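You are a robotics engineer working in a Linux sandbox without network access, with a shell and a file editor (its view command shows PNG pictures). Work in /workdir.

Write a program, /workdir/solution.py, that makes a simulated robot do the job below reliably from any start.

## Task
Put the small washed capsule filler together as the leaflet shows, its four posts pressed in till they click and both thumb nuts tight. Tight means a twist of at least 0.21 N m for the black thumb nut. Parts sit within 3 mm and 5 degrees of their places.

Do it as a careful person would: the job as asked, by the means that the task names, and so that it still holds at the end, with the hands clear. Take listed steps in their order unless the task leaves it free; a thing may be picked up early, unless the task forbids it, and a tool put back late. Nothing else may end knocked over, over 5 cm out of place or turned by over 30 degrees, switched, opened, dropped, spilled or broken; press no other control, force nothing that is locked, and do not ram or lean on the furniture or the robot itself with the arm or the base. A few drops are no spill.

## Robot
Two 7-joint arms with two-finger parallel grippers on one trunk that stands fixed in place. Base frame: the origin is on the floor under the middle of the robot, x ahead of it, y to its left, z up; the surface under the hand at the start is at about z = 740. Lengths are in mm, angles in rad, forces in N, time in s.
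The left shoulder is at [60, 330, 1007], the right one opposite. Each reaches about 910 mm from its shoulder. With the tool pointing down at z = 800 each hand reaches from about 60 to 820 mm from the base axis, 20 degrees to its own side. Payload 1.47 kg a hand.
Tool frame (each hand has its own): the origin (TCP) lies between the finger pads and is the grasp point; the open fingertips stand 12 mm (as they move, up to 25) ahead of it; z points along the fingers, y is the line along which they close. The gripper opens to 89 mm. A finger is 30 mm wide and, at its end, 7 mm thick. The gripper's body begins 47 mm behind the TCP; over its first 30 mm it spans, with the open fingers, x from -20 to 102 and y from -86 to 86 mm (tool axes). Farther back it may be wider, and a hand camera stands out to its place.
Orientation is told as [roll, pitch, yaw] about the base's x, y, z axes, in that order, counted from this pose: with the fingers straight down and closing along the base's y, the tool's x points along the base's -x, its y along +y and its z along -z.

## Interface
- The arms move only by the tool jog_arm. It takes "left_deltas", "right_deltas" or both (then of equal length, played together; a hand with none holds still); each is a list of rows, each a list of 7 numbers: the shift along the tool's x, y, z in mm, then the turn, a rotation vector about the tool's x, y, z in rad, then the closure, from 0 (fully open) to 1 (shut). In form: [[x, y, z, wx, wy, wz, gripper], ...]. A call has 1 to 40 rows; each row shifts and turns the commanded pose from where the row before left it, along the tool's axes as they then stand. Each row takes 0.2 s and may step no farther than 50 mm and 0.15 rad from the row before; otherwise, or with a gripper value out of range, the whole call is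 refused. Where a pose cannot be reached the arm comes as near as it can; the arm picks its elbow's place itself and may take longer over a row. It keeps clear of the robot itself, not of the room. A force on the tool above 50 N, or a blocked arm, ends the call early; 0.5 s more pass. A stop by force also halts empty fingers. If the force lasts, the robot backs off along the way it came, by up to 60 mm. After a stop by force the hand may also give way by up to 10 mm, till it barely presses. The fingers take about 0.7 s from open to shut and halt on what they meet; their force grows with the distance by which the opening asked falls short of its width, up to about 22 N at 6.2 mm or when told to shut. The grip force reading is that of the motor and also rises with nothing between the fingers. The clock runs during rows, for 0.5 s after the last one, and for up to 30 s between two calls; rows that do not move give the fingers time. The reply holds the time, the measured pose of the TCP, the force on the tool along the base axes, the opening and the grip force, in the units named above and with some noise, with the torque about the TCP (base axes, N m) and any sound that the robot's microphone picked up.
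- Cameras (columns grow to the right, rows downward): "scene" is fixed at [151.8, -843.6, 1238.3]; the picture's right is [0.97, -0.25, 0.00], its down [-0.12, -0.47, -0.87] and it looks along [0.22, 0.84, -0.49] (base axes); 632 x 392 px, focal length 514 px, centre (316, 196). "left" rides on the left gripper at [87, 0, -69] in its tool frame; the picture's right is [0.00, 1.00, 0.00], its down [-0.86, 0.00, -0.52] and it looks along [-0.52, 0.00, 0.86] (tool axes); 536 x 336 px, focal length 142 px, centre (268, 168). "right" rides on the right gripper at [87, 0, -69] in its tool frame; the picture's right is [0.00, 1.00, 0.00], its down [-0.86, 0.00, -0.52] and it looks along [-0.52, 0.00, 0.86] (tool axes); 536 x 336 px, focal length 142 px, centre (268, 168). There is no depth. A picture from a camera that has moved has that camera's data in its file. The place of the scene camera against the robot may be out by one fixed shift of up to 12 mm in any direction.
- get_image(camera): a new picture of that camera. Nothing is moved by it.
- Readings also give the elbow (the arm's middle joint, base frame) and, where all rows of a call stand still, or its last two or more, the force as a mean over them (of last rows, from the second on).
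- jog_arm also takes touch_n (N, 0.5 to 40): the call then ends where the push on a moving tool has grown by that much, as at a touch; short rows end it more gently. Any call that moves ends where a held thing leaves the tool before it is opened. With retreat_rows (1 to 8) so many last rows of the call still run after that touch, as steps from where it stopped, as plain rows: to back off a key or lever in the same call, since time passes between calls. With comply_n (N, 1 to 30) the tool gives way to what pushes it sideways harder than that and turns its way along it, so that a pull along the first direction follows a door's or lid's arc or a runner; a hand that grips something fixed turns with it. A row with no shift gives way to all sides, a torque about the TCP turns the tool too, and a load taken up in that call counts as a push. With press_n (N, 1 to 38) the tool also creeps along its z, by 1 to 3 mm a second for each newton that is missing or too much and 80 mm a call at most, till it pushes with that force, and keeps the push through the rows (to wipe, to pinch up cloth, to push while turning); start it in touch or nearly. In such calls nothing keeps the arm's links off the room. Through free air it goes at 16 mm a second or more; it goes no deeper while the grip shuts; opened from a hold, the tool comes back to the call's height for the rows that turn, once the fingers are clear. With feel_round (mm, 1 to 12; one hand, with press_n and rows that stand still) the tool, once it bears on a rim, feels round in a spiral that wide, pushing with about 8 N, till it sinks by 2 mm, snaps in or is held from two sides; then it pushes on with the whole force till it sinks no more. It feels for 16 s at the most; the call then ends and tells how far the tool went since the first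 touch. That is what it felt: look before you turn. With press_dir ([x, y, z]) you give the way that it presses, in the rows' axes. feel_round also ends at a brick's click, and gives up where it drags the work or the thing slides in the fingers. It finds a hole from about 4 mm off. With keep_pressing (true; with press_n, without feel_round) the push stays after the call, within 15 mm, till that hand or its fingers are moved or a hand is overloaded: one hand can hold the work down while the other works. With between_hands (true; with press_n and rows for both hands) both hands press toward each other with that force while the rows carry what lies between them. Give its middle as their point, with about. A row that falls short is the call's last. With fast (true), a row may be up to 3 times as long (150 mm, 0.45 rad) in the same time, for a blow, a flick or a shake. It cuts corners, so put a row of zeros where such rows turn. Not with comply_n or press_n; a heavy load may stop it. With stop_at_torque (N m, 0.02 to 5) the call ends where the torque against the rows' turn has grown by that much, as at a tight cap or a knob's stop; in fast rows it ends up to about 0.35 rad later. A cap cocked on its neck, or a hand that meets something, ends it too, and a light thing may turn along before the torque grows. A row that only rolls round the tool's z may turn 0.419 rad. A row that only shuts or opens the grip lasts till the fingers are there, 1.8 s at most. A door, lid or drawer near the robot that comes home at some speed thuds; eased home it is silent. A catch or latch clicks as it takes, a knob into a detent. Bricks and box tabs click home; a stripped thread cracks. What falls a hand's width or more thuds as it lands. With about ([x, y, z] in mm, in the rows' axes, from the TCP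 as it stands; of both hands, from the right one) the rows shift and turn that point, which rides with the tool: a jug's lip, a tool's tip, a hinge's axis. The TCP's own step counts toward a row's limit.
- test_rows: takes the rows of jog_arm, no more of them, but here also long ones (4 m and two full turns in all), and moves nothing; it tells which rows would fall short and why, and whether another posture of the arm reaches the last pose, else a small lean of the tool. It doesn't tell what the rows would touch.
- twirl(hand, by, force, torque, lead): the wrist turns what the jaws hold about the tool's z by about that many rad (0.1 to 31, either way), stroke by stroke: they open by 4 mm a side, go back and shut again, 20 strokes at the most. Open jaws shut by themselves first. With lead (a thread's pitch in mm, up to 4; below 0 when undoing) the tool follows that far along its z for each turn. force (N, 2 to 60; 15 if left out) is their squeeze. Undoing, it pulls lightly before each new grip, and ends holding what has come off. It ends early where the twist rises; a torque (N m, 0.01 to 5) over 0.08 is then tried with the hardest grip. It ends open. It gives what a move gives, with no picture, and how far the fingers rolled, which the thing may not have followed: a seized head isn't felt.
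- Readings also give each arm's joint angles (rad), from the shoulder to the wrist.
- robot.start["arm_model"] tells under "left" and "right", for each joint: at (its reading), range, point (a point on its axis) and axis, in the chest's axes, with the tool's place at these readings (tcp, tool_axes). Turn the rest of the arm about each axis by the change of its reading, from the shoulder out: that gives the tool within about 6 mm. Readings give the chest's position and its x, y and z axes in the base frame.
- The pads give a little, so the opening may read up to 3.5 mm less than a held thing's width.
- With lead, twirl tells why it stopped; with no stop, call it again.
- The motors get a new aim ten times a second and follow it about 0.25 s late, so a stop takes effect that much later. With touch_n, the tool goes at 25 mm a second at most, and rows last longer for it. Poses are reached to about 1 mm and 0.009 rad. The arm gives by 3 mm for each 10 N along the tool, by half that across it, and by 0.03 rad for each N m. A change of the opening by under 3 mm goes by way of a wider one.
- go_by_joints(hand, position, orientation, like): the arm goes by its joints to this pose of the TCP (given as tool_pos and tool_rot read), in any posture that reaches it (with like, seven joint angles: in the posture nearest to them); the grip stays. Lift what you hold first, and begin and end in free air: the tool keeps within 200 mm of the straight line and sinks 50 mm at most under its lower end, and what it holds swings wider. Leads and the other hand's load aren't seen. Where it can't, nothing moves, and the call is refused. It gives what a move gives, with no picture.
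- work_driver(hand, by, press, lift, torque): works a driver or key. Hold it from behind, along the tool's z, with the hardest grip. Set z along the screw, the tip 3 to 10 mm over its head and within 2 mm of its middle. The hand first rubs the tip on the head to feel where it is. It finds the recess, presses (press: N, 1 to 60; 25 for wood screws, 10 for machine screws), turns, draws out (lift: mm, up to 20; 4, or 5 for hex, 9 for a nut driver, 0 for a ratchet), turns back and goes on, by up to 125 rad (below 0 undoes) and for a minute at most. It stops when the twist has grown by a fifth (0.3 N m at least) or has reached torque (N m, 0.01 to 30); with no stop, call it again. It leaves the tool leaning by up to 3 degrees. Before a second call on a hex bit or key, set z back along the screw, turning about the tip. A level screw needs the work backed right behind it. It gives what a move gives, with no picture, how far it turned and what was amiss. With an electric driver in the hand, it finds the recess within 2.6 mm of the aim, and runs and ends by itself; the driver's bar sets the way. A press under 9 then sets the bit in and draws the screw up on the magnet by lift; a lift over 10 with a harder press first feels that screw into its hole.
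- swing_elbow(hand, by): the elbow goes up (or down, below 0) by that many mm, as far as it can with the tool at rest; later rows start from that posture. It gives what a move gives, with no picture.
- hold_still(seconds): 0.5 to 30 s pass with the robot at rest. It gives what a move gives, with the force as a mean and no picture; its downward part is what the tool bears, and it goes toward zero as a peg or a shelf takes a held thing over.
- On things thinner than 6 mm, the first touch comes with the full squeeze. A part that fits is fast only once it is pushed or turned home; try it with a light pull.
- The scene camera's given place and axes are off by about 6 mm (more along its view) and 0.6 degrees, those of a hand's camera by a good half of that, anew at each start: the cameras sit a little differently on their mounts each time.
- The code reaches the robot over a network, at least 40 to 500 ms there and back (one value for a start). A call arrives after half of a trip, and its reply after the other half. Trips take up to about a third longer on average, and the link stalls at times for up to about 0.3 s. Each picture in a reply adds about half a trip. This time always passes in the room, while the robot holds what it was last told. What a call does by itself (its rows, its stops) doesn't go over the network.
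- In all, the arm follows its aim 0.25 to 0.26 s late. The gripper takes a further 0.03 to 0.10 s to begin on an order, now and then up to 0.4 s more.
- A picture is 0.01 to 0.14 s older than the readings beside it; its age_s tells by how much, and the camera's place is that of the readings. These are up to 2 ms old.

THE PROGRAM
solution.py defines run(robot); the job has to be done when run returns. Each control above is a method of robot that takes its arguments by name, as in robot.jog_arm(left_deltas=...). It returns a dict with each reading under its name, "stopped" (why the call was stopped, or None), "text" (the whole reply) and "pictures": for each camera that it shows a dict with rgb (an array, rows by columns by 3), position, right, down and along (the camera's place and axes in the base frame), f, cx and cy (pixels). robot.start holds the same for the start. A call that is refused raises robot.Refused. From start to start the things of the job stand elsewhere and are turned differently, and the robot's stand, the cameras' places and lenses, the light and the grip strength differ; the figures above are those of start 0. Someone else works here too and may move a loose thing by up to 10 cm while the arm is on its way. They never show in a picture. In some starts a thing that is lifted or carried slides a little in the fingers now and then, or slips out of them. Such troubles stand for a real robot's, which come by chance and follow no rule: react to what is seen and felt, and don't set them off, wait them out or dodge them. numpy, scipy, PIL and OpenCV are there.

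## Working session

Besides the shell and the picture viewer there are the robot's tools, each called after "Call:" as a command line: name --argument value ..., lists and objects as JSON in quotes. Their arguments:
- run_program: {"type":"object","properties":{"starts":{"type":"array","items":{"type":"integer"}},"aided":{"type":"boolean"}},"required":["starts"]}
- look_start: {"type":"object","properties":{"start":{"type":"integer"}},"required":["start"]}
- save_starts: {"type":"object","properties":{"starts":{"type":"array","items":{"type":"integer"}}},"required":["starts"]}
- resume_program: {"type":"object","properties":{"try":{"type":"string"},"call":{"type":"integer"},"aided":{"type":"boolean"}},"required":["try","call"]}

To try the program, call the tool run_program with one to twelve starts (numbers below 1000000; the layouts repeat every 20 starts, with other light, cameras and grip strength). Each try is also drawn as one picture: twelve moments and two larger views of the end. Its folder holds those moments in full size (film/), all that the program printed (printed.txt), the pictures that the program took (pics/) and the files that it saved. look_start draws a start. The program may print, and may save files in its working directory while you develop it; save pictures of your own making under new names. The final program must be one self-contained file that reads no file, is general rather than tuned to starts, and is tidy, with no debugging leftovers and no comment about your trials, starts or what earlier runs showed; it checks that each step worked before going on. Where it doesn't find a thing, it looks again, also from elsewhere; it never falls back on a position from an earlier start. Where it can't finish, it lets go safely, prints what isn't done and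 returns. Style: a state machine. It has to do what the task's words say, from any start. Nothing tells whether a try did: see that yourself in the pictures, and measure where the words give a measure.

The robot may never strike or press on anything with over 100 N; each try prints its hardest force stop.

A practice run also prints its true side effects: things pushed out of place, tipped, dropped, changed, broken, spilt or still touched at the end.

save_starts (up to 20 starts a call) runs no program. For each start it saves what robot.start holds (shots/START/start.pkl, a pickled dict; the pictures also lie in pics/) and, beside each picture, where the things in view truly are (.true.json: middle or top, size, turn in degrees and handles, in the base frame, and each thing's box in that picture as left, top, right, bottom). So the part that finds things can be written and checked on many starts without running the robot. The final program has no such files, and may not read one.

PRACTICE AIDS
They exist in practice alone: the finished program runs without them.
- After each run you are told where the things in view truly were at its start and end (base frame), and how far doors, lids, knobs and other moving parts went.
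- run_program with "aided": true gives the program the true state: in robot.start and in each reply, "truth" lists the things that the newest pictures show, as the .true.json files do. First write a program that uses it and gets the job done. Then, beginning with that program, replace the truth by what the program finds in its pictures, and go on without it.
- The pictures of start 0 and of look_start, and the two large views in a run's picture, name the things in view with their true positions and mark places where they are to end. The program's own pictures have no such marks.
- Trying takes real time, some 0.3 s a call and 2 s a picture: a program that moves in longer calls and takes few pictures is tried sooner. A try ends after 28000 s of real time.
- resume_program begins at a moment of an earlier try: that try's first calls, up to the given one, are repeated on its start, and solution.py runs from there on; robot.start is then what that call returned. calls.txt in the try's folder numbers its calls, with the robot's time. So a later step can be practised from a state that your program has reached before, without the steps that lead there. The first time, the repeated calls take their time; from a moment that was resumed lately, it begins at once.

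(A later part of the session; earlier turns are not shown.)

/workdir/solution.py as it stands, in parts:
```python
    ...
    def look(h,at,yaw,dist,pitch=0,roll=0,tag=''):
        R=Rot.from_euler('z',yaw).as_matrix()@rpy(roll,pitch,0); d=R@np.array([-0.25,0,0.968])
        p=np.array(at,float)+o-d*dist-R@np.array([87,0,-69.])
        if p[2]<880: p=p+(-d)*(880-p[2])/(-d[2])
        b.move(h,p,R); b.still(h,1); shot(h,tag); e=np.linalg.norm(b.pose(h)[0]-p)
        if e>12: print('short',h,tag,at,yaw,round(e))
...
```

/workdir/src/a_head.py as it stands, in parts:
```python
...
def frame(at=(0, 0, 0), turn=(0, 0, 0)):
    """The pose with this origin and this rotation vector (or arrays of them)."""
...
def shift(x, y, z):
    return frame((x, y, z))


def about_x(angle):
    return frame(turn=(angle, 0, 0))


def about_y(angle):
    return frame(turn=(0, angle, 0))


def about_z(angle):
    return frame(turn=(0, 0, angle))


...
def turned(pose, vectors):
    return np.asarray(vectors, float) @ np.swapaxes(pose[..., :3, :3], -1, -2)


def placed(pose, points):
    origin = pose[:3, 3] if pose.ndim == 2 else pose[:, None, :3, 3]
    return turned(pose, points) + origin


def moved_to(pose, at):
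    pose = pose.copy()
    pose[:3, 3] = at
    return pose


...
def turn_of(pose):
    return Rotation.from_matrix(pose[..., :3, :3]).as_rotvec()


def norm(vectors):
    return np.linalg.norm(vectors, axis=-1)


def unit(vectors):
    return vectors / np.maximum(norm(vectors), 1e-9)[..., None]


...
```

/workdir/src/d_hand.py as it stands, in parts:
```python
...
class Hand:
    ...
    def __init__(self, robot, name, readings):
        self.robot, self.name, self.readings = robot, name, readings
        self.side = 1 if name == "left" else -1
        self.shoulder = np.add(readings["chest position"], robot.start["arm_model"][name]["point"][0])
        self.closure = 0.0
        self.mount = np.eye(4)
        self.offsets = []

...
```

View /workdir/v/a.png

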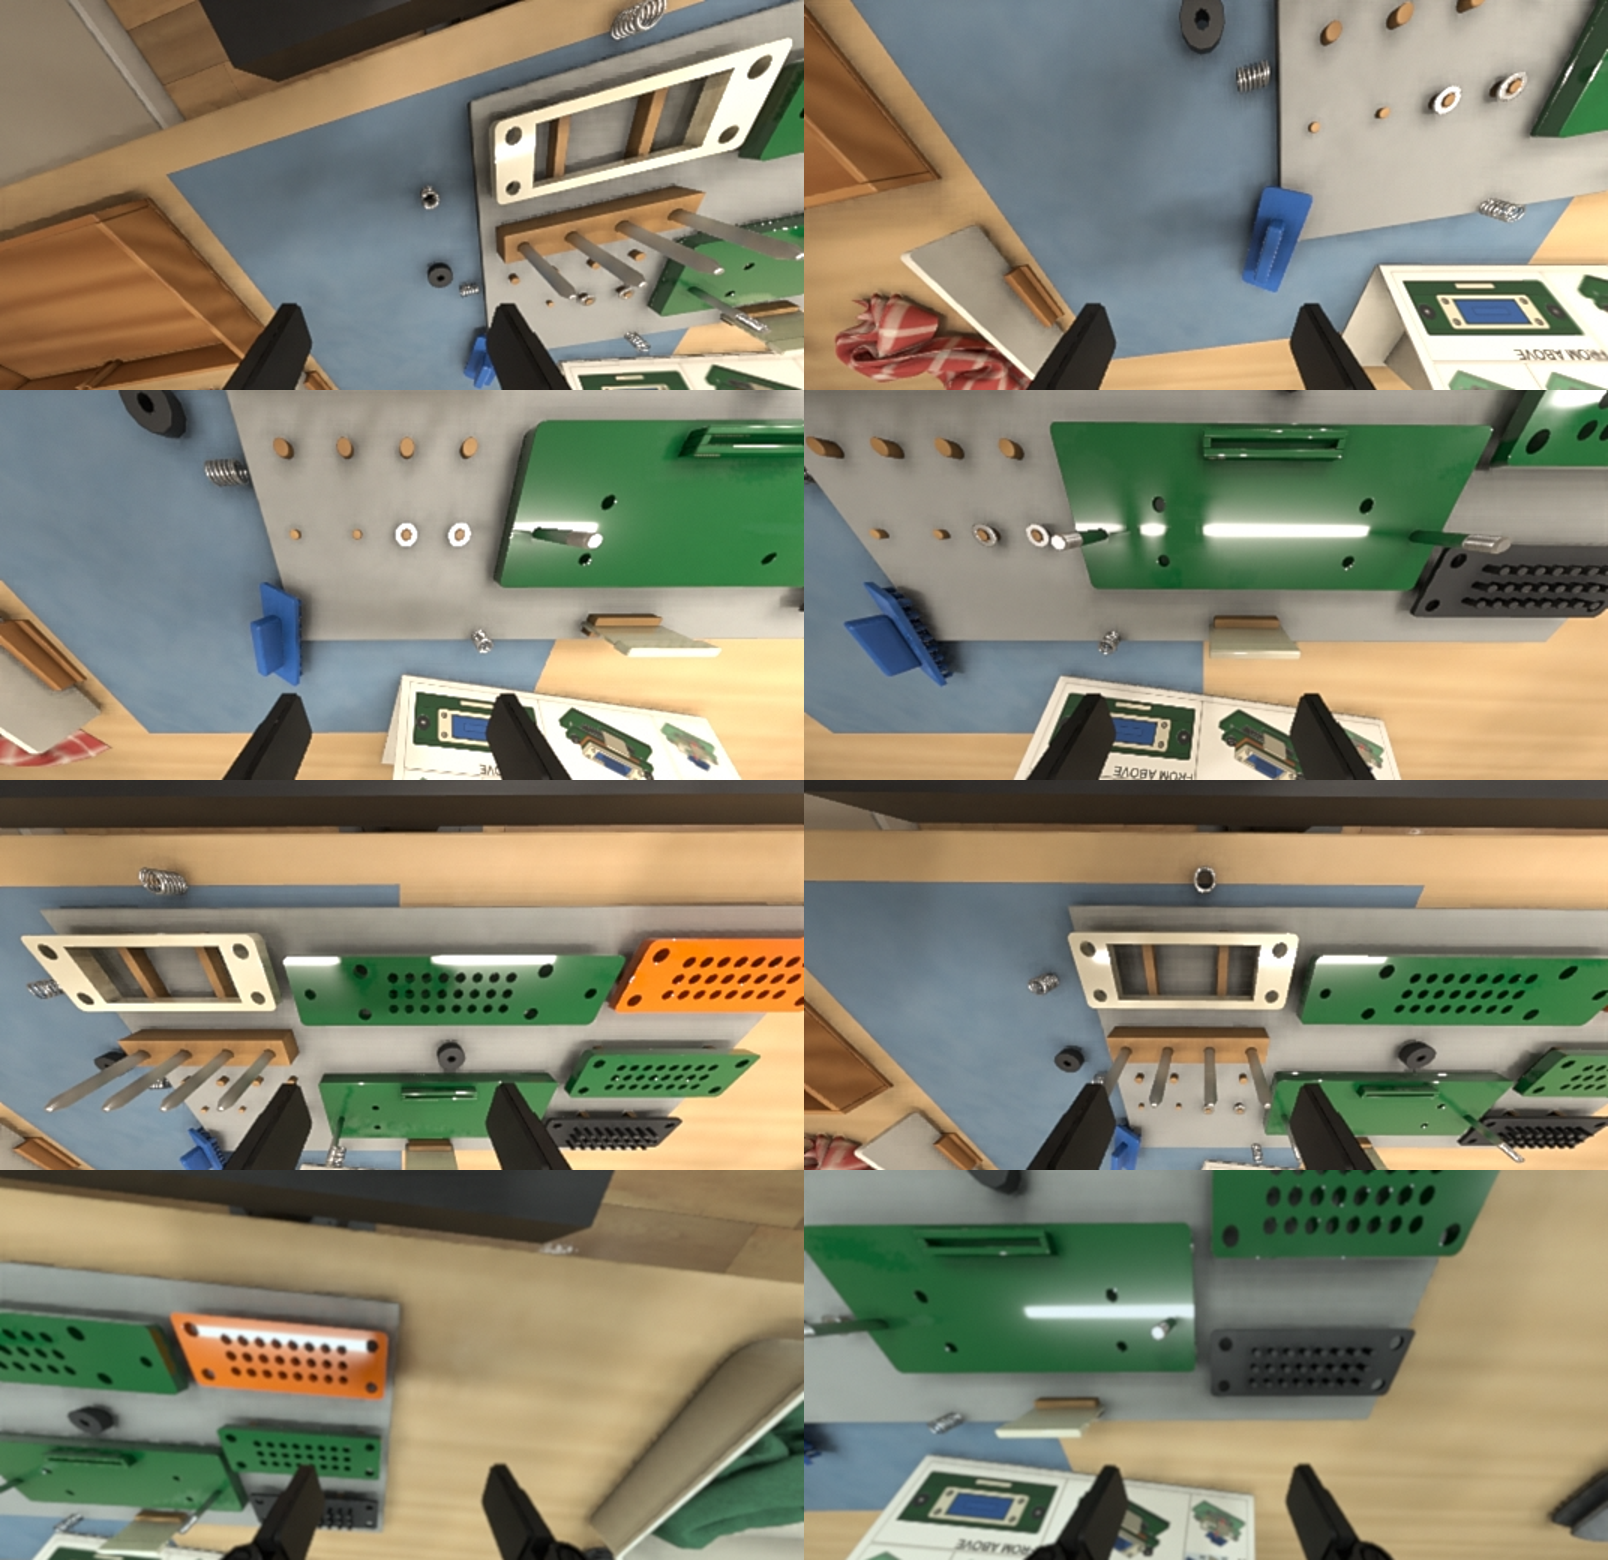

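View /workdir/v/b.png

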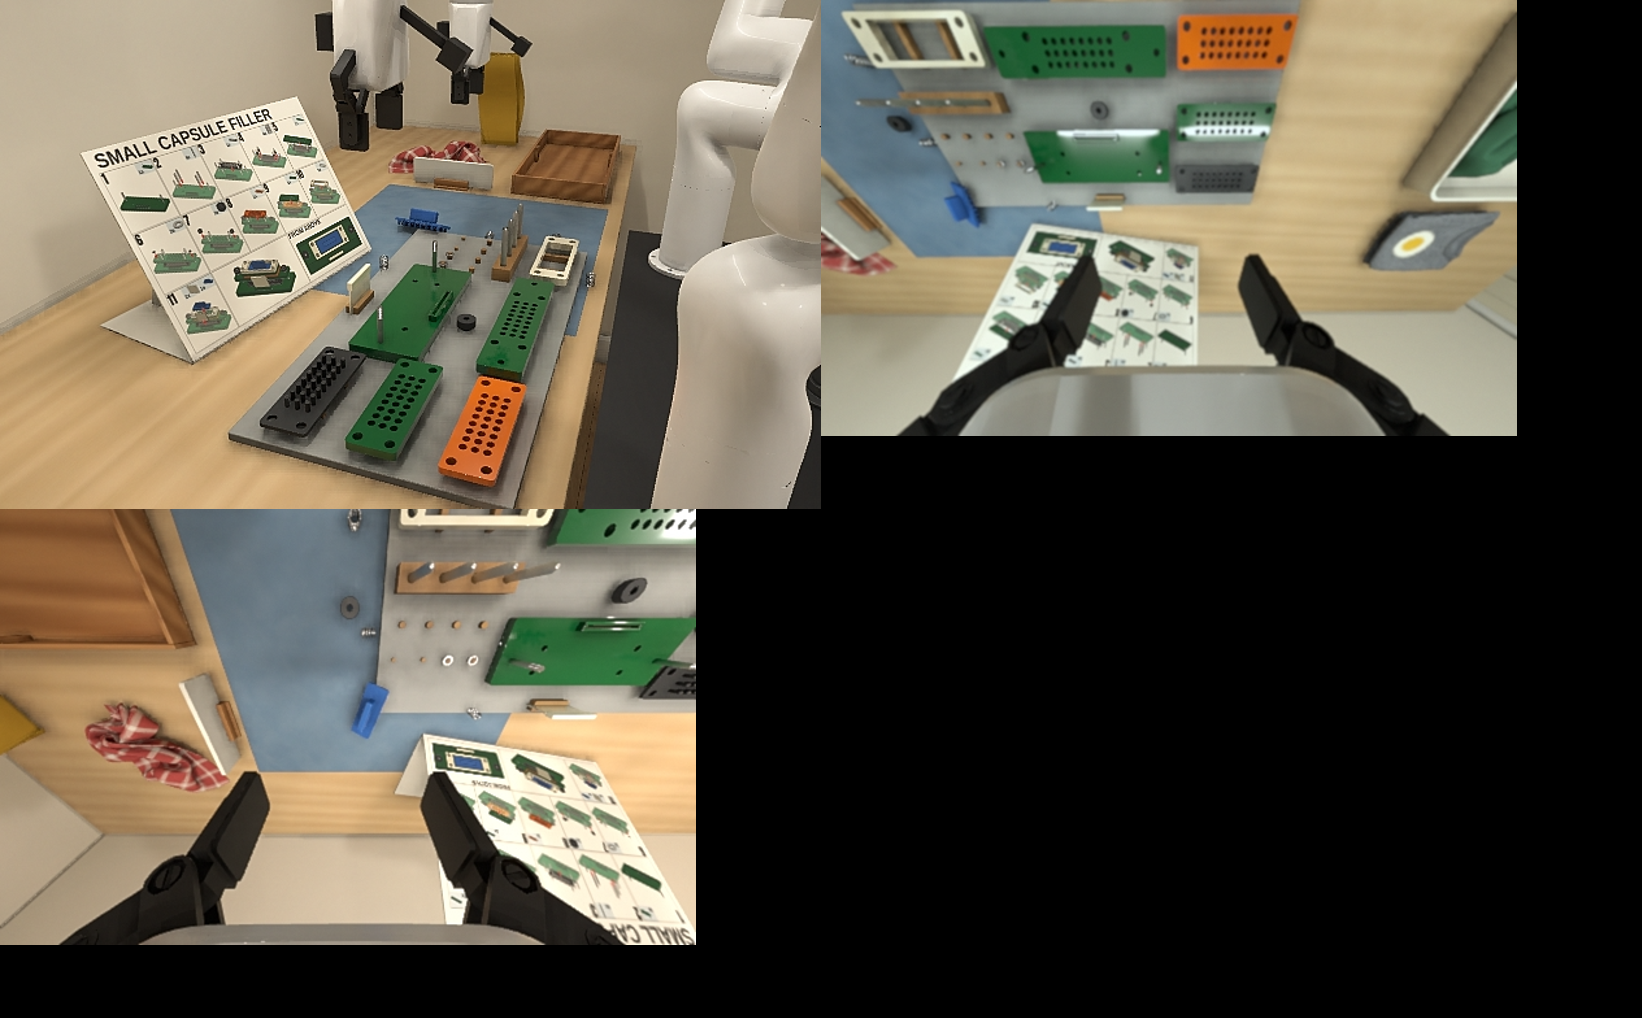

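```bash
cd /workdir && python3 -c "
import json,glob,numpy as np,pickle
def things(s):
    T={}
    for f in glob.glob(f'shots/{s}/pics/*.true.json'):
        for t in json.load(open(f))['things']: T[(t['name'],tuple(t['centre']))]=t
    return list(T.values())
print(sorted(set(t['name'] for s in range(20) for t in things(s))))
for s in range(20):
    T=things(s); lp=[t for t in T if t['name']=='long hole plate'][0]; o=np.array(lp['centre'])-[285,10,770]
    out=[]
    for t in T:
        n=t['name']; c=np.array(t['centre'])-o
        home={'ejector plate':(480,235),'small guard frame':(270,-215),'small middle plate':(275,235),'small capping plate':(377,235)}
        if 'spring' in n or 'nut' in n or 'tamper' in n or (n in home and np.hypot(*(c[:2]-home[n]))>3): out.append(f\"{n.split()[-1][:3] if 'plate' not in n else n[:3]}({c[0]:.0f},{c[1]:.0f},{c[2]:.0f}|{t['tilt']:.0f}\"+(f\",y{t['yaw']:.0f})\" if t['tilt']>3 or not('spring' in n or 'nut' in n) else ')'))
    print(s,o[:2].astype(int),' '.join(sorted(out)))
P=pickle.load(open('runs/012_start15/P.pkl','rb')); print([ (t['name'],t['centre'],t['size']) for t in P[1]['truth']][:20] if isinstance(P[1]['truth'],list) else P[1]['truth'].keys())
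"
```

```text
['black thumb nut', 'coil spring', 'ejector plate', 'guide post', 'long hole plate', 'small blue tamper', 'small capping plate', 'small guard frame', 'small middle plate', 'steel washer', 'white scraper card']
0 [0 0] eje(537,313,760|0,y-17) fra(344,-374,752|5,y-135) spr(344,12,762|0) spr(447,-358,750|0) spr(452,-269,762|0) spr(574,-269,750|0) tam(510,-215,770|0,y-90)
1 [ 0 50] spr(199,-227,750|0) spr(383,-373,750|0) spr(505,-316,750|0) spr(600,-251,750|0) tam(510,-215,770|0,y-90)
2 [ 0 50] eje(534,307,760|0,y-32) spr(351,-21,762|0) spr(396,-293,762|0) spr(397,-195,762|0) spr(443,-324,750|0) tam(540,-127,770|0,y81)
3 [100   0] spr(195,-34,750|0) spr(356,-338,750|0) spr(459,-339,750|0) spr(541,-109,762|0) tam(510,-215,770|0,y-90)
4 [100 100] nut(199,-231,748|0) spr(212,101,747|90,y93) spr(335,-120,762|0) spr(346,44,762|0) spr(408,-147,762|0) tam(510,-215,770|0,y-90)
5 [ 100 -100] spr(357,-2,762|0) spr(378,-380,750|0) spr(519,-145,762|0) tam(543,-248,770|0,y85)
6 [ 50 -50] spr(228,-96,762|0) spr(310,-327,750|0) spr(450,-302,762|0) spr(456,-353,750|0) tam(531,-178,770|0,y-80)
7 [ 0 50] spr(191,-48,750|0) spr(339,17,762|0) spr(358,-61,762|0) spr(462,-319,750|0) tam(563,-307,760|7,y71)
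8 [ 0 50] spr(198,-117,750|0) spr(361,-10,762|0) spr(377,-315,750|0) spr(391,-144,762|0) tam(563,-261,766|11,y-19)
9 [  0 -50] spr(197,-20,750|0) spr(211,105,750|0) spr(367,-327,747|90,y-1) spr(556,32,750|0) tam(513,-344,758|0,y19)
10 [100 -50] eje(557,290,759|7,y167) spr(195,-235,750|0) spr(226,-66,762|0) spr(395,-222,762|0) spr(490,-303,762|0) tam(510,-215,770|0,y-90)
11 [100   0] fra(339,-374,746|0,y4) spr(188,-166,750|0) spr(238,-200,762|0) spr(535,-57,762|0) spr(539,-322,750|0) tam(510,-215,770|0,y-90)
12 [ 0 50] spr(336,-316,747|90,y-2) spr(359,70,762|0) spr(436,-281,762|0) spr(542,111,762|0) tam(506,-345,758|0,y-16)
13 [0 0] spr(436,-230,762|0) spr(526,-63,762|0) spr(556,-287,750|0) spr(560,-38,750|0) tam(510,-215,770|0,y-90)
14 [50  0] spr(188,-93,750|0) spr(298,-340,750|0) spr(358,0,762|0) spr(566,-241,750|0) tam(447,-341,758|0,y-166)
15 [0 0] spr(209,-200,750|0) spr(287,-347,750|0) spr(408,-323,747|90,y3) spr(540,-121,762|0) tam(540,-319,766|26,y-15)
16 [  0 -50] fra(319,-416,746|0,y-148) spr(226,-117,762|0) spr(356,123,762|0) spr(415,-236,762|0) spr(489,-276,762|0) tam(580,-244,765|8,y-169)
17 [50  0] eje(551,296,760|8,y-25) spr(192,-172,750|0) spr(195,-23,750|0) spr(257,-329,750|0) spr(541,-123,762|0) tam(487,-266,770|0,y-7)
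18 [150 -50] spr(307,-346,750|0) spr(345,55,762|0) spr(351,-104,762|0) spr(398,-330,750|0) tam(511,-188,770|0,y-86)
19 [ 50 -50] nut(523,-315,752|57,y-176) spr(310,-364,750|0) spr(349,31,762|0) spr(373,-243,762|0) spr(561,-244,750|0) tam(510,-215,770|0,y-90)
[('coil spring', [209.0, -200.0, 750.0], [15.0, 15.0, 20.0]), ('coil spring', [408.0, -323.0, 747.0], [15.0, 15.0, 20.0]), ('coil spring', [540.0, -121.0, 762.0], [15.0, 15.0, 20.0]), ('coil spring', [287.0, -347.0, 750.0], [15.0, 15.0, 20.0]), ('ejector plate', [480.0, 235.0, 772.0], [164.0, 58.0, 17.0]), ('long hole plate', [285.0, 10.0, 770.0], [252.0, 58.0, 12.0]), ('small middle plate', [275.0, 235.0, 768.0], [164.0, 58.0, 8.0]), ('small capping plate', [377.0, 235.0, 769.0], [164.0, 58.0, 10.0]), ('small guard frame', [270.0, -215.0, 770.0], [164.0, 58.0, 12.0]), ('steel washer', [447.0, -155.0, 761.0], [16.0, 16.0, 2.0]), ('steel washer', [447.0, -195.0, 761.0], [16.0, 16.0, 2.0]), ('small blue tamper', [540.0, -319.0, 766.0], [108.0, 40.0, 36.0]), ('white scraper card', [525.0, 10.0, 779.0], [70.0, 8.0, 54.0]), ('guide post', [345.0, -155.0, 795.0], [10.0, 10.0, 87.0]), ('guide post', [345.0, -195.0, 795.0], [10.0, 10.0, 87.0]), ('guide post', [345.0, -235.0, 795.0], [10.0, 10.0, 87.0])]
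```

```bash
cd /workdir && ls runs/012_start15 && cat > src/b_solids.py <<'EOF'
# ---------------------------------------------------------------- solids

@dataclass(frozen=True)
class Prism:
    """An upright prism with rounded corners, in the frame of its part."""
    x: float
    y: float
    half_x: float
    half_y: float
    low: float
    high: float
    radius: float = 0.0

    @property
    def is_round(self):
        return self.radius == self.half_x == self.half_y

    def outline(self, z, spacing):
        """Points of the outline at this height, and its direction at each."""
        if self.is_round:
            count = int(max(8, 2 * PI * self.radius / min(spacing, 4)))
            angle = np.arange(count) * 2 * PI / count
            out = np.stack([np.cos(angle), np.sin(angle), 0 * angle], 1)
            return self.radius * out + (self.x, self.y, z), np.cross(UP, out)
        points, ways = [], []
        for side in (-1, 1):
            for step in spaced(self.half_y - self.radius, spacing):
                points.append((side * self.half_x, step, 0))
                ways.append((0, 1, 0))
            for step in spaced(self.half_x - self.radius, spacing):
                points.append((step, side * self.half_y, 0))
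                ways.append((1, 0, 0))
        return np.array(points, float) + (self.x, self.y, z), np.array(ways, float)

    def flanks(self, eye):
        """Points of the two lines along which an eye's rays graze a cylinder."""
        toward = np.array([eye[0] - self.x, eye[1] - self.y, 0])
        lean = min(self.radius / max(norm(toward), 1e-9), 1)
        toward = unit(toward)
        heights = (self.low + self.high) / 2 + spaced((self.high - self.low) / 2, 4)
        sides = [lean * toward + side * np.sqrt(1 - lean ** 2) * np.cross(UP, toward) for side in (-1, 1)]
        points = np.array([self.radius * out + (self.x, self.y, z) for out in sides for z in heights])
        return points, np.tile(UP, (len(points), 1))

    def grid(self, spacing):
        """A lattice of points that fills the prism up to its faces, and which of them lie on one."""
        half = np.array([self.half_x, self.half_y, (self.high - self.low) / 2])
        axes = [np.linspace(-h, h, int(np.ceil(2 * h / spacing)) + 1) for h in half]
        points = np.stack(np.meshgrid(*axes), -1).reshape(-1, 3)
        outside = np.isclose(np.abs(points), half).any(1)
        if self.is_round:
            points[:, :2] *= np.minimum(1, self.radius / np.maximum(norm(points[:, :2]), 1e-9))[:, None]
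        return points + (self.x, self.y, (self.low + self.high) / 2), outside


def spaced(half, spacing):
    count = int(max(1, round(2 * half / spacing)))
    return (np.arange(count) + 0.5) * 2 * half / count - half


def cylinder(x, y, radius, low, high):
    return Prism(x, y, radius, radius, low, high, radius)


def skin(prisms, spacing):
    return np.vstack([points[outside] for points, outside in (prism.grid(spacing) for prism in prisms)])


class Solids:
    """Prisms at their places in the room."""

    def __init__(self, items):
        self.items = list(items)
        prisms = [prism for prism, _ in self.items]
        middles = [pose @ shift(p.x, p.y, (p.low + p.high) / 2) for p, pose in self.items]
        self.into = inv(np.array(middles).reshape(-1, 4, 4))
        self.half = np.array([(p.half_x, p.half_y, (p.high - p.low) / 2) for p in prisms]).reshape(-1, 1, 3)
        self.radius = np.array([p.radius for p in prisms]).reshape(-1, 1)
        self.round = np.array([p.is_round for p in prisms], bool).reshape(-1, 1)

    def gaps(self, points, steep=1.0):
        """Distances from each prism to each point, below zero inside; those along its axis count steep-fold."""
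        beyond = np.abs(placed(self.into, points)) - self.half
        flat = beyond[..., :2] + self.radius[..., None]
        aside = norm(np.maximum(flat, 0)) + np.minimum(flat.max(-1), 0) - self.radius
        above = beyond[..., 2] * steep
        return np.hypot(np.maximum(aside, 0), np.maximum(above, 0)) + np.minimum(np.maximum(aside, above), 0)

    def near(self, point, reach):
        return Solids(itertools.compress(self.items, self.gaps([point])[:, 0] < reach))

    def first_hits(self, origins, ends, shrink=0.0):
        """At which share of its length each line first meets a prism; infinite where it meets none."""
        start = placed(self.into, np.atleast_2d(origins))
        way = placed(self.into, ends) - start + 1e-9
        half = self.half - shrink
        one, other = (-half - start) / way, (half - start) / way
        enter, leave = np.minimum(one, other).max(-1), np.maximum(one, other).min(-1)
        a, b = dot(way[..., :2], way[..., :2]), dot(start[..., :2], way[..., :2])
        square = b * b - a * (dot(start[..., :2], start[..., :2]) - half[..., 0] ** 2)
        root = np.sqrt(np.maximum(square, 0))
        enter = np.where(self.round, np.maximum(enter, (-b - root) / a), enter)
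        leave = np.where(self.round, np.minimum(leave, (-b + root) / a), leave)
        return np.where((enter < leave) & (enter > 0), enter, np.inf).min(0, initial=np.inf)

    def hide(self, eye, points):
        return self.first_hits(eye, points, shrink=0.3) < 1

    def heights(self, points):
        """The height of the uppermost surface at each point's x and y."""
        sky = np.asarray(points, float) * (1, 1, 0) + (0, 0, 2000)
        return 2000 - 2000 * np.minimum(self.first_hits(sky, sky * (1, 1, 0)), 1)


# ---------------------------------------------------------------- the gripper

OPEN = 89.0


def tip_depth(width):
    """How far the fingertips stand ahead of the TCP at this opening."""
    return np.sqrt(55 ** 2 - (35.5 - (OPEN - width) / 2) ** 2) - 30


def finger_prisms(width):
    tip = tip_depth(width)
    steps = [(0, 7, 0, 10), (0, 13, 10, 40), (0, 25, 36, 52), (6, 38, 48, 64), (18, 52, 59, 90)]
    return [Prism(0, side * (width + inner + outer) / 2, 15, (outer - inner) / 2, tip - far, tip - close)
            for inner, outer, close, far in steps for side in (-1, 1)]


PALM = [Prism(0, 0, 30, 54, -70, -47), Prism(0, 0, 37, 54, -130, -70), Prism(-44, 0, 14, 18, -122, -80)]
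CAMERA_BOX = [Prism(93.5, 0, 18.5, 14, -105, -65), Prism(60, 0, 25, 8, -130, -92)]
WRIST = [cylinder(0, 0, 62, -260, -130)]
BODY_SKIN = np.vstack([skin(PALM + CAMERA_BOX, 9), skin(WRIST, 25)])


def gripper_skin(width):
    fingers = finger_prisms(width)
    return np.vstack([skin(fingers[:4], 4), skin(fingers[4:], 8), BODY_SKIN])


EOF
cat > src/c_parts.py <<'EOF'
# ---------------------------------------------------------------- the parts

FLIP = about_x(PI)
ON_ITS_SIDE = about_y(PI / 2)


@dataclass(eq=False)
class Shape:
    """A kind of thing.  Its frame lies in the middle of its underside, with y along its longer side."""
    name: str
    colour: str
    prisms: list
    holes: list = field(default_factory=list)
    studs: list = field(default_factory=list)
    turns: int = 2
    reversible: bool = False
    rests: tuple = (np.eye(4),)
    spacing: float = 7.0

    def __post_init__(self):
        rims = [prism.outline(z, self.spacing) for prism in self.prisms + self.holes for z in (prism.low, prism.high)]
        rims += [prism.outline(prism.high, self.spacing) for prism in self.studs]
        self.rims, self.rim_ways = (np.vstack(column) for column in zip(*rims))
        self.height = max(prism.high for prism in self.prisms + self.studs)
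        self.middle = np.array([0, 0, self.height / 2])
        self.size = norm(self.rims - self.middle).max()
        self.skin = skin(self.prisms + self.studs, max(4, self.size / 15))
        self.bulk = self.sample_bulk(60)

    def sample_bulk(self, count):
        """Points scattered through the material."""
        low, high = self.skin.min(0), self.skin.max(0)
        points = np.random.default_rng(0).uniform(low, high, (40 * count, 3))
        inside = Solids(self.at(np.eye(4))).gaps(points).min(0) < 0
        hollow = Solids((hole, np.eye(4)) for hole in self.holes).gaps(points).min(0, initial=1) < 0
        return points[inside & ~hollow][:count]

    def at(self, pose):
        return [(prism, pose) for prism in self.prisms + self.studs]

    def contour(self, eye):
        """All edges that might show to an eye at this place in the shape's frame."""
        lines = [(self.rims, self.rim_ways)] + [prism.flanks(eye) for prism in self.prisms if prism.is_round]
        return tuple(np.vstack(column) for column in zip(*lines))

    def symmetries(self):
        turns = [about_z(2 * PI * k / self.turns) for k in range(self.turns)]
        flipped = [turn @ shift(0, 0, self.height) @ FLIP for turn in turns]
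        return turns + flipped if self.reversible else turns


POST_SPOTS = [(x, y) for y in (-70, 70) for x in (18, -18)]
STUD_SPOTS = [(0, -112), (0, 112)]
CAPSULE_SPOTS = [(13 * i, 13 * (j - 3.5)) for i in (-1, 0, 1) for j in range(8)]
BASE_TOP = 17.7
STUD_TOP = 70.0
TENON = 11.5
THREAD_PITCH = 1.25


def bores(spots, radius, high):
    return [cylinder(x, y, radius, 0, high) for x, y in spots]


def plate(name, colour, half_length, thickness, holes, **more):
    return Shape(name, colour, [Prism(0, 0, 29, half_length, 0, thickness, 6)],
                 holes + bores(POST_SPOTS, 5.3, thickness), **more)


ROUND = dict(turns=24, rests=(np.eye(4), ON_ITS_SIDE))
BASE = Shape("base", "green",
             [Prism(-9, 0, 49, 130, 0, BASE_TOP, 6), Prism(-47, 0, 6, 40, BASE_TOP, 27.5)]
             + [cylinder(x, y, 3.75, BASE_TOP, STUD_TOP) for x, y in STUD_SPOTS],
             bores(POST_SPOTS, 4.1, BASE_TOP) + [Prism(-47, 0, 2.4, 36.1, BASE_TOP, 27.5)], turns=1)
POST = Shape("post", "steel", [cylinder(0, 0, 4, 0, TENON), cylinder(0, 0, 5, TENON, 79)],
             studs=[cylinder(0, 0, 2.2, 79, 87)], **ROUND)
EJECTOR = plate("ejector plate", "black", 82, 5, [], studs=[cylinder(x, y, 2.5, 5, 17) for x, y in CAPSULE_SPOTS])
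SPRING = Shape("spring", "coil", [cylinder(0, 0, 7.5, 0, 20)], reversible=True, **ROUND)
LONG_PLATE = plate("long plate", "green", 126, 12, bores(CAPSULE_SPOTS, 3.9, 12) + bores(STUD_SPOTS, 4.3, 12))
WASHER = Shape("washer", "steel", [cylinder(0, 0, 8, 0, 1.6)], bores([(0, 0)], 4.2, 1.6), turns=24)
NUT = Shape("thumb nut", "black", [cylinder(0, 0, 13.7, 0, 16)], bores([(0, 0)], 4, 16), reversible=True, **ROUND)
MIDDLE_PLATE = plate("middle plate", "orange", 82, 8, bores(CAPSULE_SPOTS, 4.05, 8))
CAPPING_PLATE = plate("capping plate", "green", 82, 10, bores(CAPSULE_SPOTS, 4.05, 10))
GUARD_FRAME = plate("guard frame", "cream", 82, 12, [Prism(0, 0, 21.7, 55.6, 0, 12)])
CARD = Shape("scraper card", "cream", [Prism(0, 0, 1.5, 35, 0, 40), Prism(0, 0, 4, 35, 40, 54)], spacing=5)
TAMPER = Shape("tamper", "blue", [Prism(0, 0, 20, 54, 10, 14.5, 3), Prism(0, 0, 5, 25, 14.5, 36, 2)], spacing=5)

BOARD_TOP = 12.0
BOARD = Shape("board", "none",
              [Prism(0, 0, 160, 310, 0, BOARD_TOP), Prism(-40, -225, 15, 80, BOARD_TOP, 32)]
              + [Prism(x, y + side * 29, 26, 4, BOARD_TOP, 24) for side in (-1, 1)
                 for x, y in [(-115, -225), (-110, 225), (-8, 225), (95, 225)]]
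              + [Prism(140, 0, 10, 32, BOARD_TOP, 22)],
              studs=[cylinder(12, y, 5, BOARD_TOP, 22) for y in (-165, -205, -245, -285)]
              + [cylinder(62, y, 3.5, BOARD_TOP, 24) for y in (-165, -205, -245, -285)],
              turns=1, spacing=12)
LEAFLET = Shape("leaflet", "cream", [Prism(1, 0, 1, 215, 0, 305)], turns=1, spacing=20)
TABLE = Prism(0, 0, 3000, 3000, -60, 0)

# Where the board's racks keep the parts, and where the leaflet is propped up behind it: where to look first.
RACKED = [(BASE, shift(60, 0, 12)), (LONG_PLATE, shift(-100, 0, 24)), (MIDDLE_PLATE, shift(-110, 225, 24)),
          (CAPPING_PLATE, shift(-8, 225, 24)), (EJECTOR, shift(95, 225, 24)), (GUARD_FRAME, shift(-115, -225, 24)),
          (TAMPER, shift(125, -225, 12)), (CARD, shift(140, 0, 12))] \
    + [(POST, shift(-40, y, 12)) for y in (-165, -205, -245, -285)] \
    + [(WASHER, shift(62, y, 20)) for y in (-165, -205)]
PROPPED = shift(190, -15, 0) @ about_z(0.04) @ about_y(0.487)


EOF
cat > src/d_vision.py <<'EOF'
# ---------------------------------------------------------------- pictures

def ramp(values, low, high):
    return np.clip((values - low) / (high - low), 0, 1)


def blurred(image, sigma):
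    return cv2.GaussianBlur(image, (0, 0), sigma)


def sampled(image, pixels, how=cv2.INTER_LINEAR):
    """An image's values at a two-dimensional array of pixel positions; zero outside it."""
    return cv2.remap(image, pixels.astype(np.float32), None, how)


def edge_field(image, soft):
    """Per pixel, the doubled angle of the colour gradient as a vector whose length saturates at 1."""
    gx, gy = (cv2.Sobel(image, -1, *order) / 8 for order in ((1, 0), (0, 1)))
    xx, xy, yy = dot(gx, gx), dot(gx, gy), dot(gy, gy)
    return np.stack([xx - yy, 2 * xy], -1) / (xx + yy + soft ** 2)[..., None]


def doubled(normals):
    x, y = normals[..., 0], normals[..., 1]
    return np.stack([x * x - y * y, 2 * x * y], -1)


def camera_pose(picture):
    axes = np.stack([picture["right"], picture["down"], picture["along"]], 1)
    return frame(picture["position"], Rotation.from_matrix(axes).as_rotvec())


class View:
    """A picture, the pose of its camera, and the prisms of the hand that stand in its way."""

    def __init__(self, picture, pose, blinds=()):
        self.image = blurred(picture["rgb"].astype(np.float32), 0.6)
        self.focal = picture["f"]
        self.centre = np.array([picture["cx"], picture["cy"]]) - 0.5
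        self.pose = pose
        self.blinds = list(blinds)
        self.cache = {}

    @property
    def eye(self):
        return self.pose[:3, 3]

    def project(self, points, pose=None):
        pose = self.pose if pose is None else pose
        local = (points - pose[:3, 3]) @ pose[:3, :3]
        return local[..., :2] / np.maximum(local[..., 2:], 1e-3) * self.focal + self.centre

    def project_edges(self, points, ways):
        """The pixels of edge points, and the normals of their edges in the picture."""
        pixels = self.project(points)
        along = unit(self.project(points + 0.3 * ways) - pixels)
        return pixels, along[..., ::-1] * (1, -1)

    def frames(self, pixels, border=3):
        return ((pixels > border) & (pixels < np.array(self.image.shape[1::-1]) - 1 - border)).all(-1)

    def edges(self, sigma):
        if sigma not in self.cache:
            self.cache[sigma] = blurred(edge_field(self.image, 7), sigma)
        return self.cache[sigma]

    def likeness(self, colour):
        """Per pixel, from 0 to 1, how much it looks like this material."""
        if colour not in self.cache:
            self.cache[colour] = blurred(self.material(colour).astype(np.float32), 1.0)
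        return self.cache[colour]

    def material(self, colour):
        red, green, blue = np.moveaxis(self.image + 8, -1, 0)
        bright = np.maximum(np.maximum(red, green), blue)
        dull = np.minimum(np.minimum(red, green), blue)
        usual = np.median(bright[:len(bright) // 2 + 30])
        grey = ramp(dull / bright, 0.5, 0.7)
        if colour == "green":
            return ramp(1 - np.maximum(red, blue) / green, 0.05, 0.25)
        if colour == "orange":
            return ramp(1 - blue / red, 0.62, 0.75) * ramp(red / usual, 0.6, 0.9)
        if colour == "blue":
            return ramp(1 - red / blue, 0.45, 0.6) * ramp(1 - green / blue, 0.2, 0.35)
        if colour == "black":
            return ramp(bright / usual, 0.75, 0.5) * grey
        if colour == "cream":
            return ramp(dull / usual, 0.75, 1.0) * grey
        if colour == "coil":
            fine = np.abs(dull - blurred(dull, 1.3))
            return ramp(blurred(fine, 1.0) / usual, 0.01, 0.07) * blurred(grey, 1.0)
        return np.zeros_like(red)

    def edge_near(self, pixels, normals, reach):
        """Along each normal: the way to the nearest clear edge, in pixels, and from 0 to 1 how clear it is."""
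        steps = np.arange(-reach - 1, reach + 1.01, 0.25)
        profile = sampled(self.image, pixels[:, None] + steps[:, None] * normals[:, None], cv2.INTER_CUBIC)
        slope, steps = norm(profile[:, 4:] - profile[:, :-4]), steps[2:-2]
        before, here, after = slope[:, :-2], slope[:, 1:-1], slope[:, 2:]
        peaks = np.where((here >= before) & (here >= after), here, 0)
        best = np.argmax(peaks * np.exp(-0.5 * (steps[1:-1] / (0.7 * reach)) ** 2), 1)
        a, b, c, peak = (values[np.arange(len(best)), best] for values in (before, here, after, peaks))
        way = steps[1:-1][best] + 0.125 * np.clip((a - c) / (a - 2 * b + c - 1e-6), -2, 2)
        return way, ramp(peak, 3, 25)


# ---------------------------------------------------------------- fitting shapes to pictures

def nudged(pose, shape, steps, axes):
    """A pose shifted and turned about the shape's middle by six numbers each, given along these axes."""
    pivot = moved_to(axes, placed(pose, shape.middle))
    return pivot @ frame(steps[..., :3], steps[..., 3:]) @ inv(pivot) @ pose


@dataclass
class Sight:
    """What one view can see of a shape, in the shape's frame."""
    view: View
    points: np.ndarray
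    ways: np.ndarray
    bulk: np.ndarray


def sights_of(shape, pose, views, others):
    """For each view that sees the shape at about this pose, the edges and the material that nothing hides."""
    sights = []
    for view in views:
        points, ways = shape.contour(placed(inv(pose), view.eye))
        room = others + view.blinds
        at, inner = placed(pose, points), placed(pose, shape.bulk)
        seen = view.frames(view.project(at)) & ~Solids(room + shape.at(pose)).hide(view.eye, at)
        bare = view.frames(view.project(inner)) & ~Solids(room).hide(view.eye, inner)
        if seen.sum() >= 8 and bare.any():
            sights.append(Sight(view, points[seen], ways[seen], shape.bulk[bare]))
    return sights


def agreement(shape, poses, sights, sigma, most=90):
    """How well the pictures bear out each pose: by the edges' directions, and by the material's look."""
    edges, looks, weights = [], [], []
    for sight in sights:
        some = np.linspace(0, len(sight.points) - 1, min(most, len(sight.points))).astype(int)
        pixels, normals = sight.view.project_edges(placed(poses, sight.points[some]), turned(poses, sight.ways[some]))
        edges.append(dot(sampled(sight.view.edges(sigma), pixels), doubled(normals)).mean(1))
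        looks.append(sampled(sight.view.likeness(shape.colour), sight.view.project(placed(poses, sight.bulk))).mean(1))
        weights.append(len(sight.points) / norm(sight.view.eye - poses[0, :3, 3]))
    return np.average(edges, 0, weights), np.average(looks, 0, weights)


def home_in(shape, pose, views, others, spread, axes=np.eye(4), crowd=500):
    """The pose within about this spread that the pictures bear out best, by a shrinking random search."""
    rng = np.random.default_rng(0)
    spread = np.asarray(spread, float)
    mean, cov = np.zeros(6), np.diag(spread ** 2)
    for round_, sigma in enumerate((2.5, 2.5, 2.5, 1.4, 1.4, 1.4, 0.7, 0.7, 0.7)):
        if round_ % 3 == 0:
            sights = sights_of(shape, nudged(pose, shape, mean, axes), views, others)
            if not sights:
                return pose
        steps = rng.multivariate_normal(mean, cov, crowd * (4 if round_ == 0 else 1), check_valid="ignore")
        edges, looks = agreement(shape, nudged(pose, shape, steps, axes), sights, sigma)
        merit = edges + 0.5 * looks - 0.002 * ((steps / spread) ** 2).sum(1)
        best = steps[np.argsort(-merit)[:crowd // 20]]
        mean, cov = best[:len(best) // 2].mean(0), 1.3 * np.cov(best.T) + 0.05 * cov
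    return nudged(pose, shape, mean, axes)


def measure_edges(sight, pose, reach):
    """Where the picture shows each of the sight's edge points: pixel, normal and weight."""
    pixels, normals = sight.view.project_edges(placed(pose, sight.points), turned(pose, sight.ways))
    way, clear = sight.view.edge_near(pixels, normals, reach)
    return pixels + way[:, None] * normals, normals, clear


def sharpen(shape, pose, views, others, spread, axes=np.eye(4)):
    """The pose that lays the shape's edges on those of the pictures to a fraction of a pixel."""
    steps = np.zeros(6)
    for reach in (2.5, 1.5, 1.5):
        now = nudged(pose, shape, steps, axes)
        sights = sights_of(shape, now, views, others)
        found = [measure_edges(sight, now, reach) for sight in sights]

        def misfit(trial):
            there = nudged(pose, shape, trial, axes)
            errors = [weight * dot(sight.view.project(placed(there, sight.points)) - pixels, normals)
                      for sight, (pixels, normals, weight) in zip(sights, found)]
            return np.concatenate([softened(error) for error in errors] + [trial / spread])

        steps = least_squares(misfit, steps, x_scale=spread, max_nfev=12).x
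    return nudged(pose, shape, steps, axes)


def softened(errors):
    """Pixel errors rescaled so that least squares minds the large ones little."""
    return np.sign(errors) * np.sqrt(np.log1p((errors / 0.5) ** 2))


def evidence(shape, pose, views, others):
    """How well the edges and the material's look bear a pose out; both zero where nothing sees it."""
    sights = sights_of(shape, pose, views, others)
    if not sights:
        return 0.0, 0.0
    edges, looks = agreement(shape, pose[None], sights, 0.7, most=1000)
    return edges[0], looks[0]


def fit_mount(shape, pose, views, tools, mount):
    """The camera's pose on the tool with which all views of one shape agree, and the shape's pose."""
    seen = []
    for view in views:
        rough = home_in(shape, pose, [view], [], (8, 8, 6, 0.02, 0.02, 0.03), crowd=1500)
        fine = sharpen(shape, rough, [view], [], np.array((3, 3, 3, 0.02, 0.02, 0.02)))
        seen += [(sight, tools[views.index(view)], measure_edges(sight, fine, 1.5))
                 for sight in sights_of(shape, fine, [view], [])]

    def unpack(trial):
        return mount @ frame(trial[:3], trial[3:6]), nudged(pose, shape, trial[6:], np.eye(4))

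    def errors(trial):
        camera, there = unpack(trial)
        return np.concatenate([weight * dot(sight.view.project(placed(there, sight.points), tool @ camera) - pixels,
                                            normals) for sight, tool, (pixels, normals, weight) in seen])

    scale = np.array([8, 8, 8, 0.02, 0.02, 0.02, 30, 30, 5, 0.02, 0.02, 0.1])
    steps = least_squares(lambda trial: np.append(errors(trial), trial / scale), np.zeros(12), x_scale=scale,
                          loss="soft_l1").x
    steps = least_squares(lambda trial: np.append(softened(errors(trial)), trial / scale), steps, x_scale=scale).x
    return unpack(steps)


EOF
cat > build.sh <<'EOF'
#!/bin/sh
cd /workdir && cat src/[a-z]_*.py > core.py && python3 -m py_compile core.py
EOF
chmod +x build.sh; rm src/d_hand.py; ./build.sh
cat > off.py <<'EOF'
# offline helpers
import pickle, time, numpy as np, cv2
from core import *
from viz import grid
np.set_printoptions(suppress=True,linewidth=200,precision=2)
def T(tool):
    m=np.eye(4); m[:3,3]=tool[0]; m[:3,:3]=tool[1]; return m
def load(s,run='012'):
    P=pickle.load(open(f'/workdir/runs/{run}_start{s}/P.pkl','rb')); out=[]
    for p in P:
        t=T(p['tool']); v=View(p,camera_pose(p),[(q,t) for q in finger_prisms(p['w'])+PALM]); v.tool=t; v.hand=p['hand']; v.tag=p['tag']; v.truth=p['truth']; out.append(v)
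    return out
def truths(V):
    D={}
    for v in V:
        for t in v.truth or []: D[(t['name'],tuple(t['centre']))]=t
    return list(D.values())
def draw(view,items,others=(),scale=3,crop=None,gamma=1):
    im=cv2.resize(np.clip(255*(view.image/255)**gamma,0,255).astype('uint8'),None,fx=scale,fy=scale,interpolation=cv2.INTER_CUBIC); allp=[]
    for shape,pose in items:
        oth=[q for s,p in list(items)+list(others) if p is not pose for q in s.at(p)]
        for s in sights_of(shape,pose,[view],oth):
            px,n=view.project_edges(placed(pose,s.points),turned(pose,s.ways)); allp.append(px)
            for a,b in zip(px,n):
                t=np.array([-b[1],b[0]])*.5
                cv2.line(im,tuple(np.round(((a-t+.5)*scale-.5)*16).astype(int).tolist()),tuple(np.round(((a+t+.5)*scale-.5)*16).astype(int).tolist()),(255,0,255),1,cv2.LINE_AA,4)
    if crop is not None:
        c=view.project(placed(items[0][1],items[0][0].middle)); c=((c+.5)*scale).astype(int); h=np.array(np.broadcast_to(crop,2))*scale
        im=cv2.copyMakeBorder(im,h[1]*2,h[1]*2,h[0]*2,h[0]*2,cv2.BORDER_CONSTANT); c=np.clip(c+2*h,h,np.array(im.shape[1::-1])-h); im=im[c[1]-h[1]:c[1]+h[1],c[0]-h[0]:c[0]+h[0]]
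    return im
EOF
cat > t1.py <<'EOF'
from off import *
M={}
for s in (0,4,9,12,15,19):
    V=load(s); o=np.array([t for t in truths(V) if t['name']=='long hole plate'][0]['centre'])
    for h in HANDS:
        C=[v for v in V if v.hand==h and v.tag=='cal']; m0=inv(C[0].tool)@C[0].pose
        for v in C: v.pose=v.tool@m0
        t=time.time(); m,p=fit_mount(LONG_PLATE,shift(*(o+[5,-4,-6])),C,[v.tool for v in C],m0)
        for v in C: v.pose=v.tool@m
        d=inv(m0)@m
        per=np.array([sharpen(LONG_PLATE,p,[v],[],np.array([3,3,3,.02,.02,.02]))[:3,3]-p[:3,3] for v in C])
        print(s,h,m0[:3,3],d[:3,3],np.degrees(turn_of(d)),'plate',p[:3,3]-o+[0,0,6],np.degrees(turn_of(p)),'max',np.abs(per).max(0),np.array([evidence(LONG_PLATE,p,[v],[])[0] for v in C]),round(time.time()-t,1)); M[s,h]=m
pickle.dump(M,open('mounts.pkl','wb'))
EOF
python3 t1.py
```

```text
P.pkl
calls.txt
film
film.png
pics
printed.txt
solution.py
0 left [ 87.26   0.25 -69.51] [-0.23 -1.62  9.82] [-0.36 -0.22  0.22] plate [-0.12  0.27 -0.18] [ 0.24  0.06 -0.22] max [0.25 0.11 0.05] [0.77 0.75 0.81 0.79] 1.9
0 right [ 87.22  -0.52 -68.57] [ 1.8  -2.4  -3.35] [-0.55  0.3  -0.39] plate [ 0.08  0.02 -0.09] [-0.07  0.12  0.42] max [0.2  0.13 0.21] [0.77 0.71 0.79 0.78] 1.6
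4 left [ 87.    -1.09 -70.06] [ 0.3  -2.65  1.98] [-0.13 -0.06  0.62] plate [-0.04  0.22 -0.43] [ 0.18 -0.24 -0.55] max [0.17 0.24 0.25] [0.74 0.73 0.79 0.79] 1.9
4 right [ 85.8   -1.14 -68.92] [-1.71 -2.29  5.35] [ 0.12  0.68 -0.21] plate [-0.01  0.32  0.09] [0.07 0.03 0.18] max [0.11 0.14 0.3 ] [0.76 0.72 0.78 0.78] 1.6
9 left [ 87.6    0.28 -69.74] [-1.97 -0.18  1.28] [ 0.02 -0.32  0.88] plate [ 0.03 -0.   -0.14] [ 0.04 -0.43 -0.91] max [0.2  0.21 0.26] [0.72 0.7  0.75 0.74] 1.9
9 right [ 87.19  -1.   -68.44] [4.02 1.09 3.01] [-0.31  0.26 -0.43] plate [-0.    0.26 -0.04] [0.14 0.03 0.37] max [0.3  0.1  0.74] [0.7  0.73 0.75 0.78] 1.7
12 left [ 86.26   0.36 -69.94] [-3.18 -2.4  -1.2 ] [ 0.01 -0.5   0.46] plate [0.11 0.1  0.2 ] [ 0.11 -0.16 -0.73] max [0.14 0.19 0.19] [0.75 0.75 0.77 0.76] 1.5
12 right [ 86.57   1.36 -68.76] [-0.41 -0.22 -0.59] [-0.93  0.2  -0.06] plate [-0.15  0.25  0.5 ] [-0.13  0.34  0.35] max [0.25 0.13 0.13] [0.74 0.7  0.79 0.75] 1.5
15 left [ 86.4    0.75 -69.96] [-0.43 -1.43 -2.51] [ 0.25 -0.29  0.5 ] plate [-0.05 -0.1   0.03] [ 0.11  0.17 -0.09] max [0.14 0.26 0.4 ] [0.72 0.69 0.76 0.76] 1.6
15 right [ 87.21   1.58 -68.45] [ 0.14 -1.52  9.11] [0.22 0.05 0.18] plate [-0.11  0.2  -0.  ] [ 0.07  0.03 -0.16] max [0.17 0.15 0.26] [0.75 0.74 0.81 0.79] 1.5
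19 left [ 86.84  -0.39 -69.77] [ 3.37 -0.87  4.8 ] [ 0.01 -0.17 -0.14] plate [ 0.08  0.02 -0.21] [-0.01  0.11 -0.19] max [0.11 0.11 0.19] [0.73 0.72 0.79 0.74] 1.7
19 right [ 85.48  -0.36 -69.23] [ 0.22 -2.83 -3.36] [ 0.18  0.28 -0.05] plate [ 0.02  0.31 -0.12] [0.15 0.1  0.24] max [0.09 0.16 0.17] [0.73 0.72 0.78 0.77] 1.6
```

```bash
cd /workdir && cat > t1.py <<'EOF'
from off import *
M={}
for s in (0,4,9,12,15,19):
    V=load(s); o=np.array([t for t in truths(V) if t['name']=='long hole plate'][0]['centre'])
    for h in HANDS:
        A=[v for v in V if v.hand==h]; C=[v for v in A if v.tag=='cal']+([A[4],A[5]] if h=='right' else [A[3]]); m0=inv(C[0].tool)@C[0].pose
        for v in C: v.pose=v.tool@m0
        t=time.time(); m,p=fit_mount(LONG_PLATE,shift(*(o+[5,-4,-6])),C,[v.tool for v in C],m0)
        for v in A: v.pose=v.tool@m
        d=inv(m0)@m
        per=np.array([sharpen(LONG_PLATE,p,[v],[],np.array([3,3,3,.02,.02,.02]))[:3,3]-p[:3,3] for v in C])
        b=sharpen(BASE,shift(*(o+[160,0,-18])),[v for v in A if v.tag=='survey'],[],np.array([3,3,3,.02,.02,.02]))
        print(s,h[0],d[:3,3],'plate',p[:3,3]-o+[0,0,6],np.degrees(turn_of(p)),'max',np.abs(per).max(0),'base',b[:3,3]-o-[160,0,-18],np.degrees(turn_of(b))); M[s,h]=m
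pickle.dump(M,open('mounts.pkl','wb'))
EOF
python3 t1.py
cat >> off.py <<'EOF'
def cal(s):
    V=load(s); M=pickle.load(open('/workdir/mounts.pkl','rb'))
    for v in V: v.pose=v.tool@M[s,v.hand]
    o=np.array([t for t in truths(V) if t['name']=='long hole plate'][0]['centre'])
    return V,shift(*(o+[100,0,-30]))
EOF
python3 -c "
from off import *
V,B=cal(15)
items=[(BOARD,B),(LEAFLET,B@PROPPED)]+[(s,B@p) for s,p in RACKED if s is not TAMPER]
grid([draw(V[i],items,scale=3)[:690] for i in (2,5,3)],cols=1,scale=1)
"
```

```text
0 l [-0.73 -1.64  9.93] plate [-0.12  0.29 -0.24] [0.19 0.07 0.11] max [0.29 0.6  0.65] base [0.15 0.34 0.18] [0.12 0.03 0.05]
0 r [ 1.94 -2.01 -3.2 ] plate [ 0.07  0.12 -0.01] [-0.    0.02  0.02] max [0.17 0.29 0.33] base [-0.03  0.44  0.17] [-0.1   0.03 -0.  ]
4 l [-0.6  -2.51  2.22] plate [-0.05  0.19 -0.53] [ 0.14 -0.25  0.18] max [0.64 1.3  1.3 ] base [-0.01  0.15 -0.95] [0.05 0.19 0.09]
4 r [-0.88 -2.88  5.31] plate [-0.09  0.29 -0.05] [ 0.    0.54 -0.07] max [0.62 1.98 1.49] base [0.07 0.45 0.25] [-0.06 -0.13 -0.06]
9 l [-2.9  -0.4   1.34] plate [-0.06 -0.01 -0.18] [ 0.05 -0.03  0.09] max [0.4  0.88 0.94] base [ 0.18 -0.3  -0.66] [0.06 0.33 0.01]
9 r [4.41 0.94 3.08] plate [-0.07  0.27 -0.01] [ 0.06  0.46 -0.13] max [0.29 0.7  0.76] base [ 0.17  0.22 -0.24] [-0.12  0.12 -0.09]
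12 l [-3.54 -2.28 -1.13] plate [0.08 0.13 0.13] [ 0.03 -0.01  0.08] max [0.2  0.45 0.63] base [0.16 0.18 0.29] [0.1  0.25 0.01]
12 r [ 0.18 -0.34 -0.51] plate [-0.08  0.13  0.31] [-0.09  0.05 -0.13] max [0.32 0.27 0.23] base [-0.1  -0.17  1.34] [-0.15 -0.2  -0.04]
15 l [-0.92 -1.59 -2.38] plate [-0.11 -0.11 -0.03] [0.1  0.41 0.19] max [0.6  1.18 1.34] base [-0.12  0.13  0.06] [0.03 0.49 0.02]
15 r [-0.25 -1.39  9.12] plate [-0.16  0.26  0.12] [0.08 0.22 0.07] max [0.15 0.46 0.35] base [-0.23  0.57  0.11] [-0.09  0.13  0.13]
19 l [ 3.65 -0.7   4.74] plate [ 0.07  0.02 -0.22] [-0.06  0.09  0.05] max [0.15 0.33 0.44] base [-0.24  0.05 -0.07] [-0.06  0.19  0.01]
19 r [ 0.78 -3.26 -3.36] plate [-0.08  0.25 -0.24] [ 0.08  0.64 -0.06] max [0.43 1.41 1.11] base [-0.1   0.44 -0.19] [-0.11  0.21 -0.06]
```

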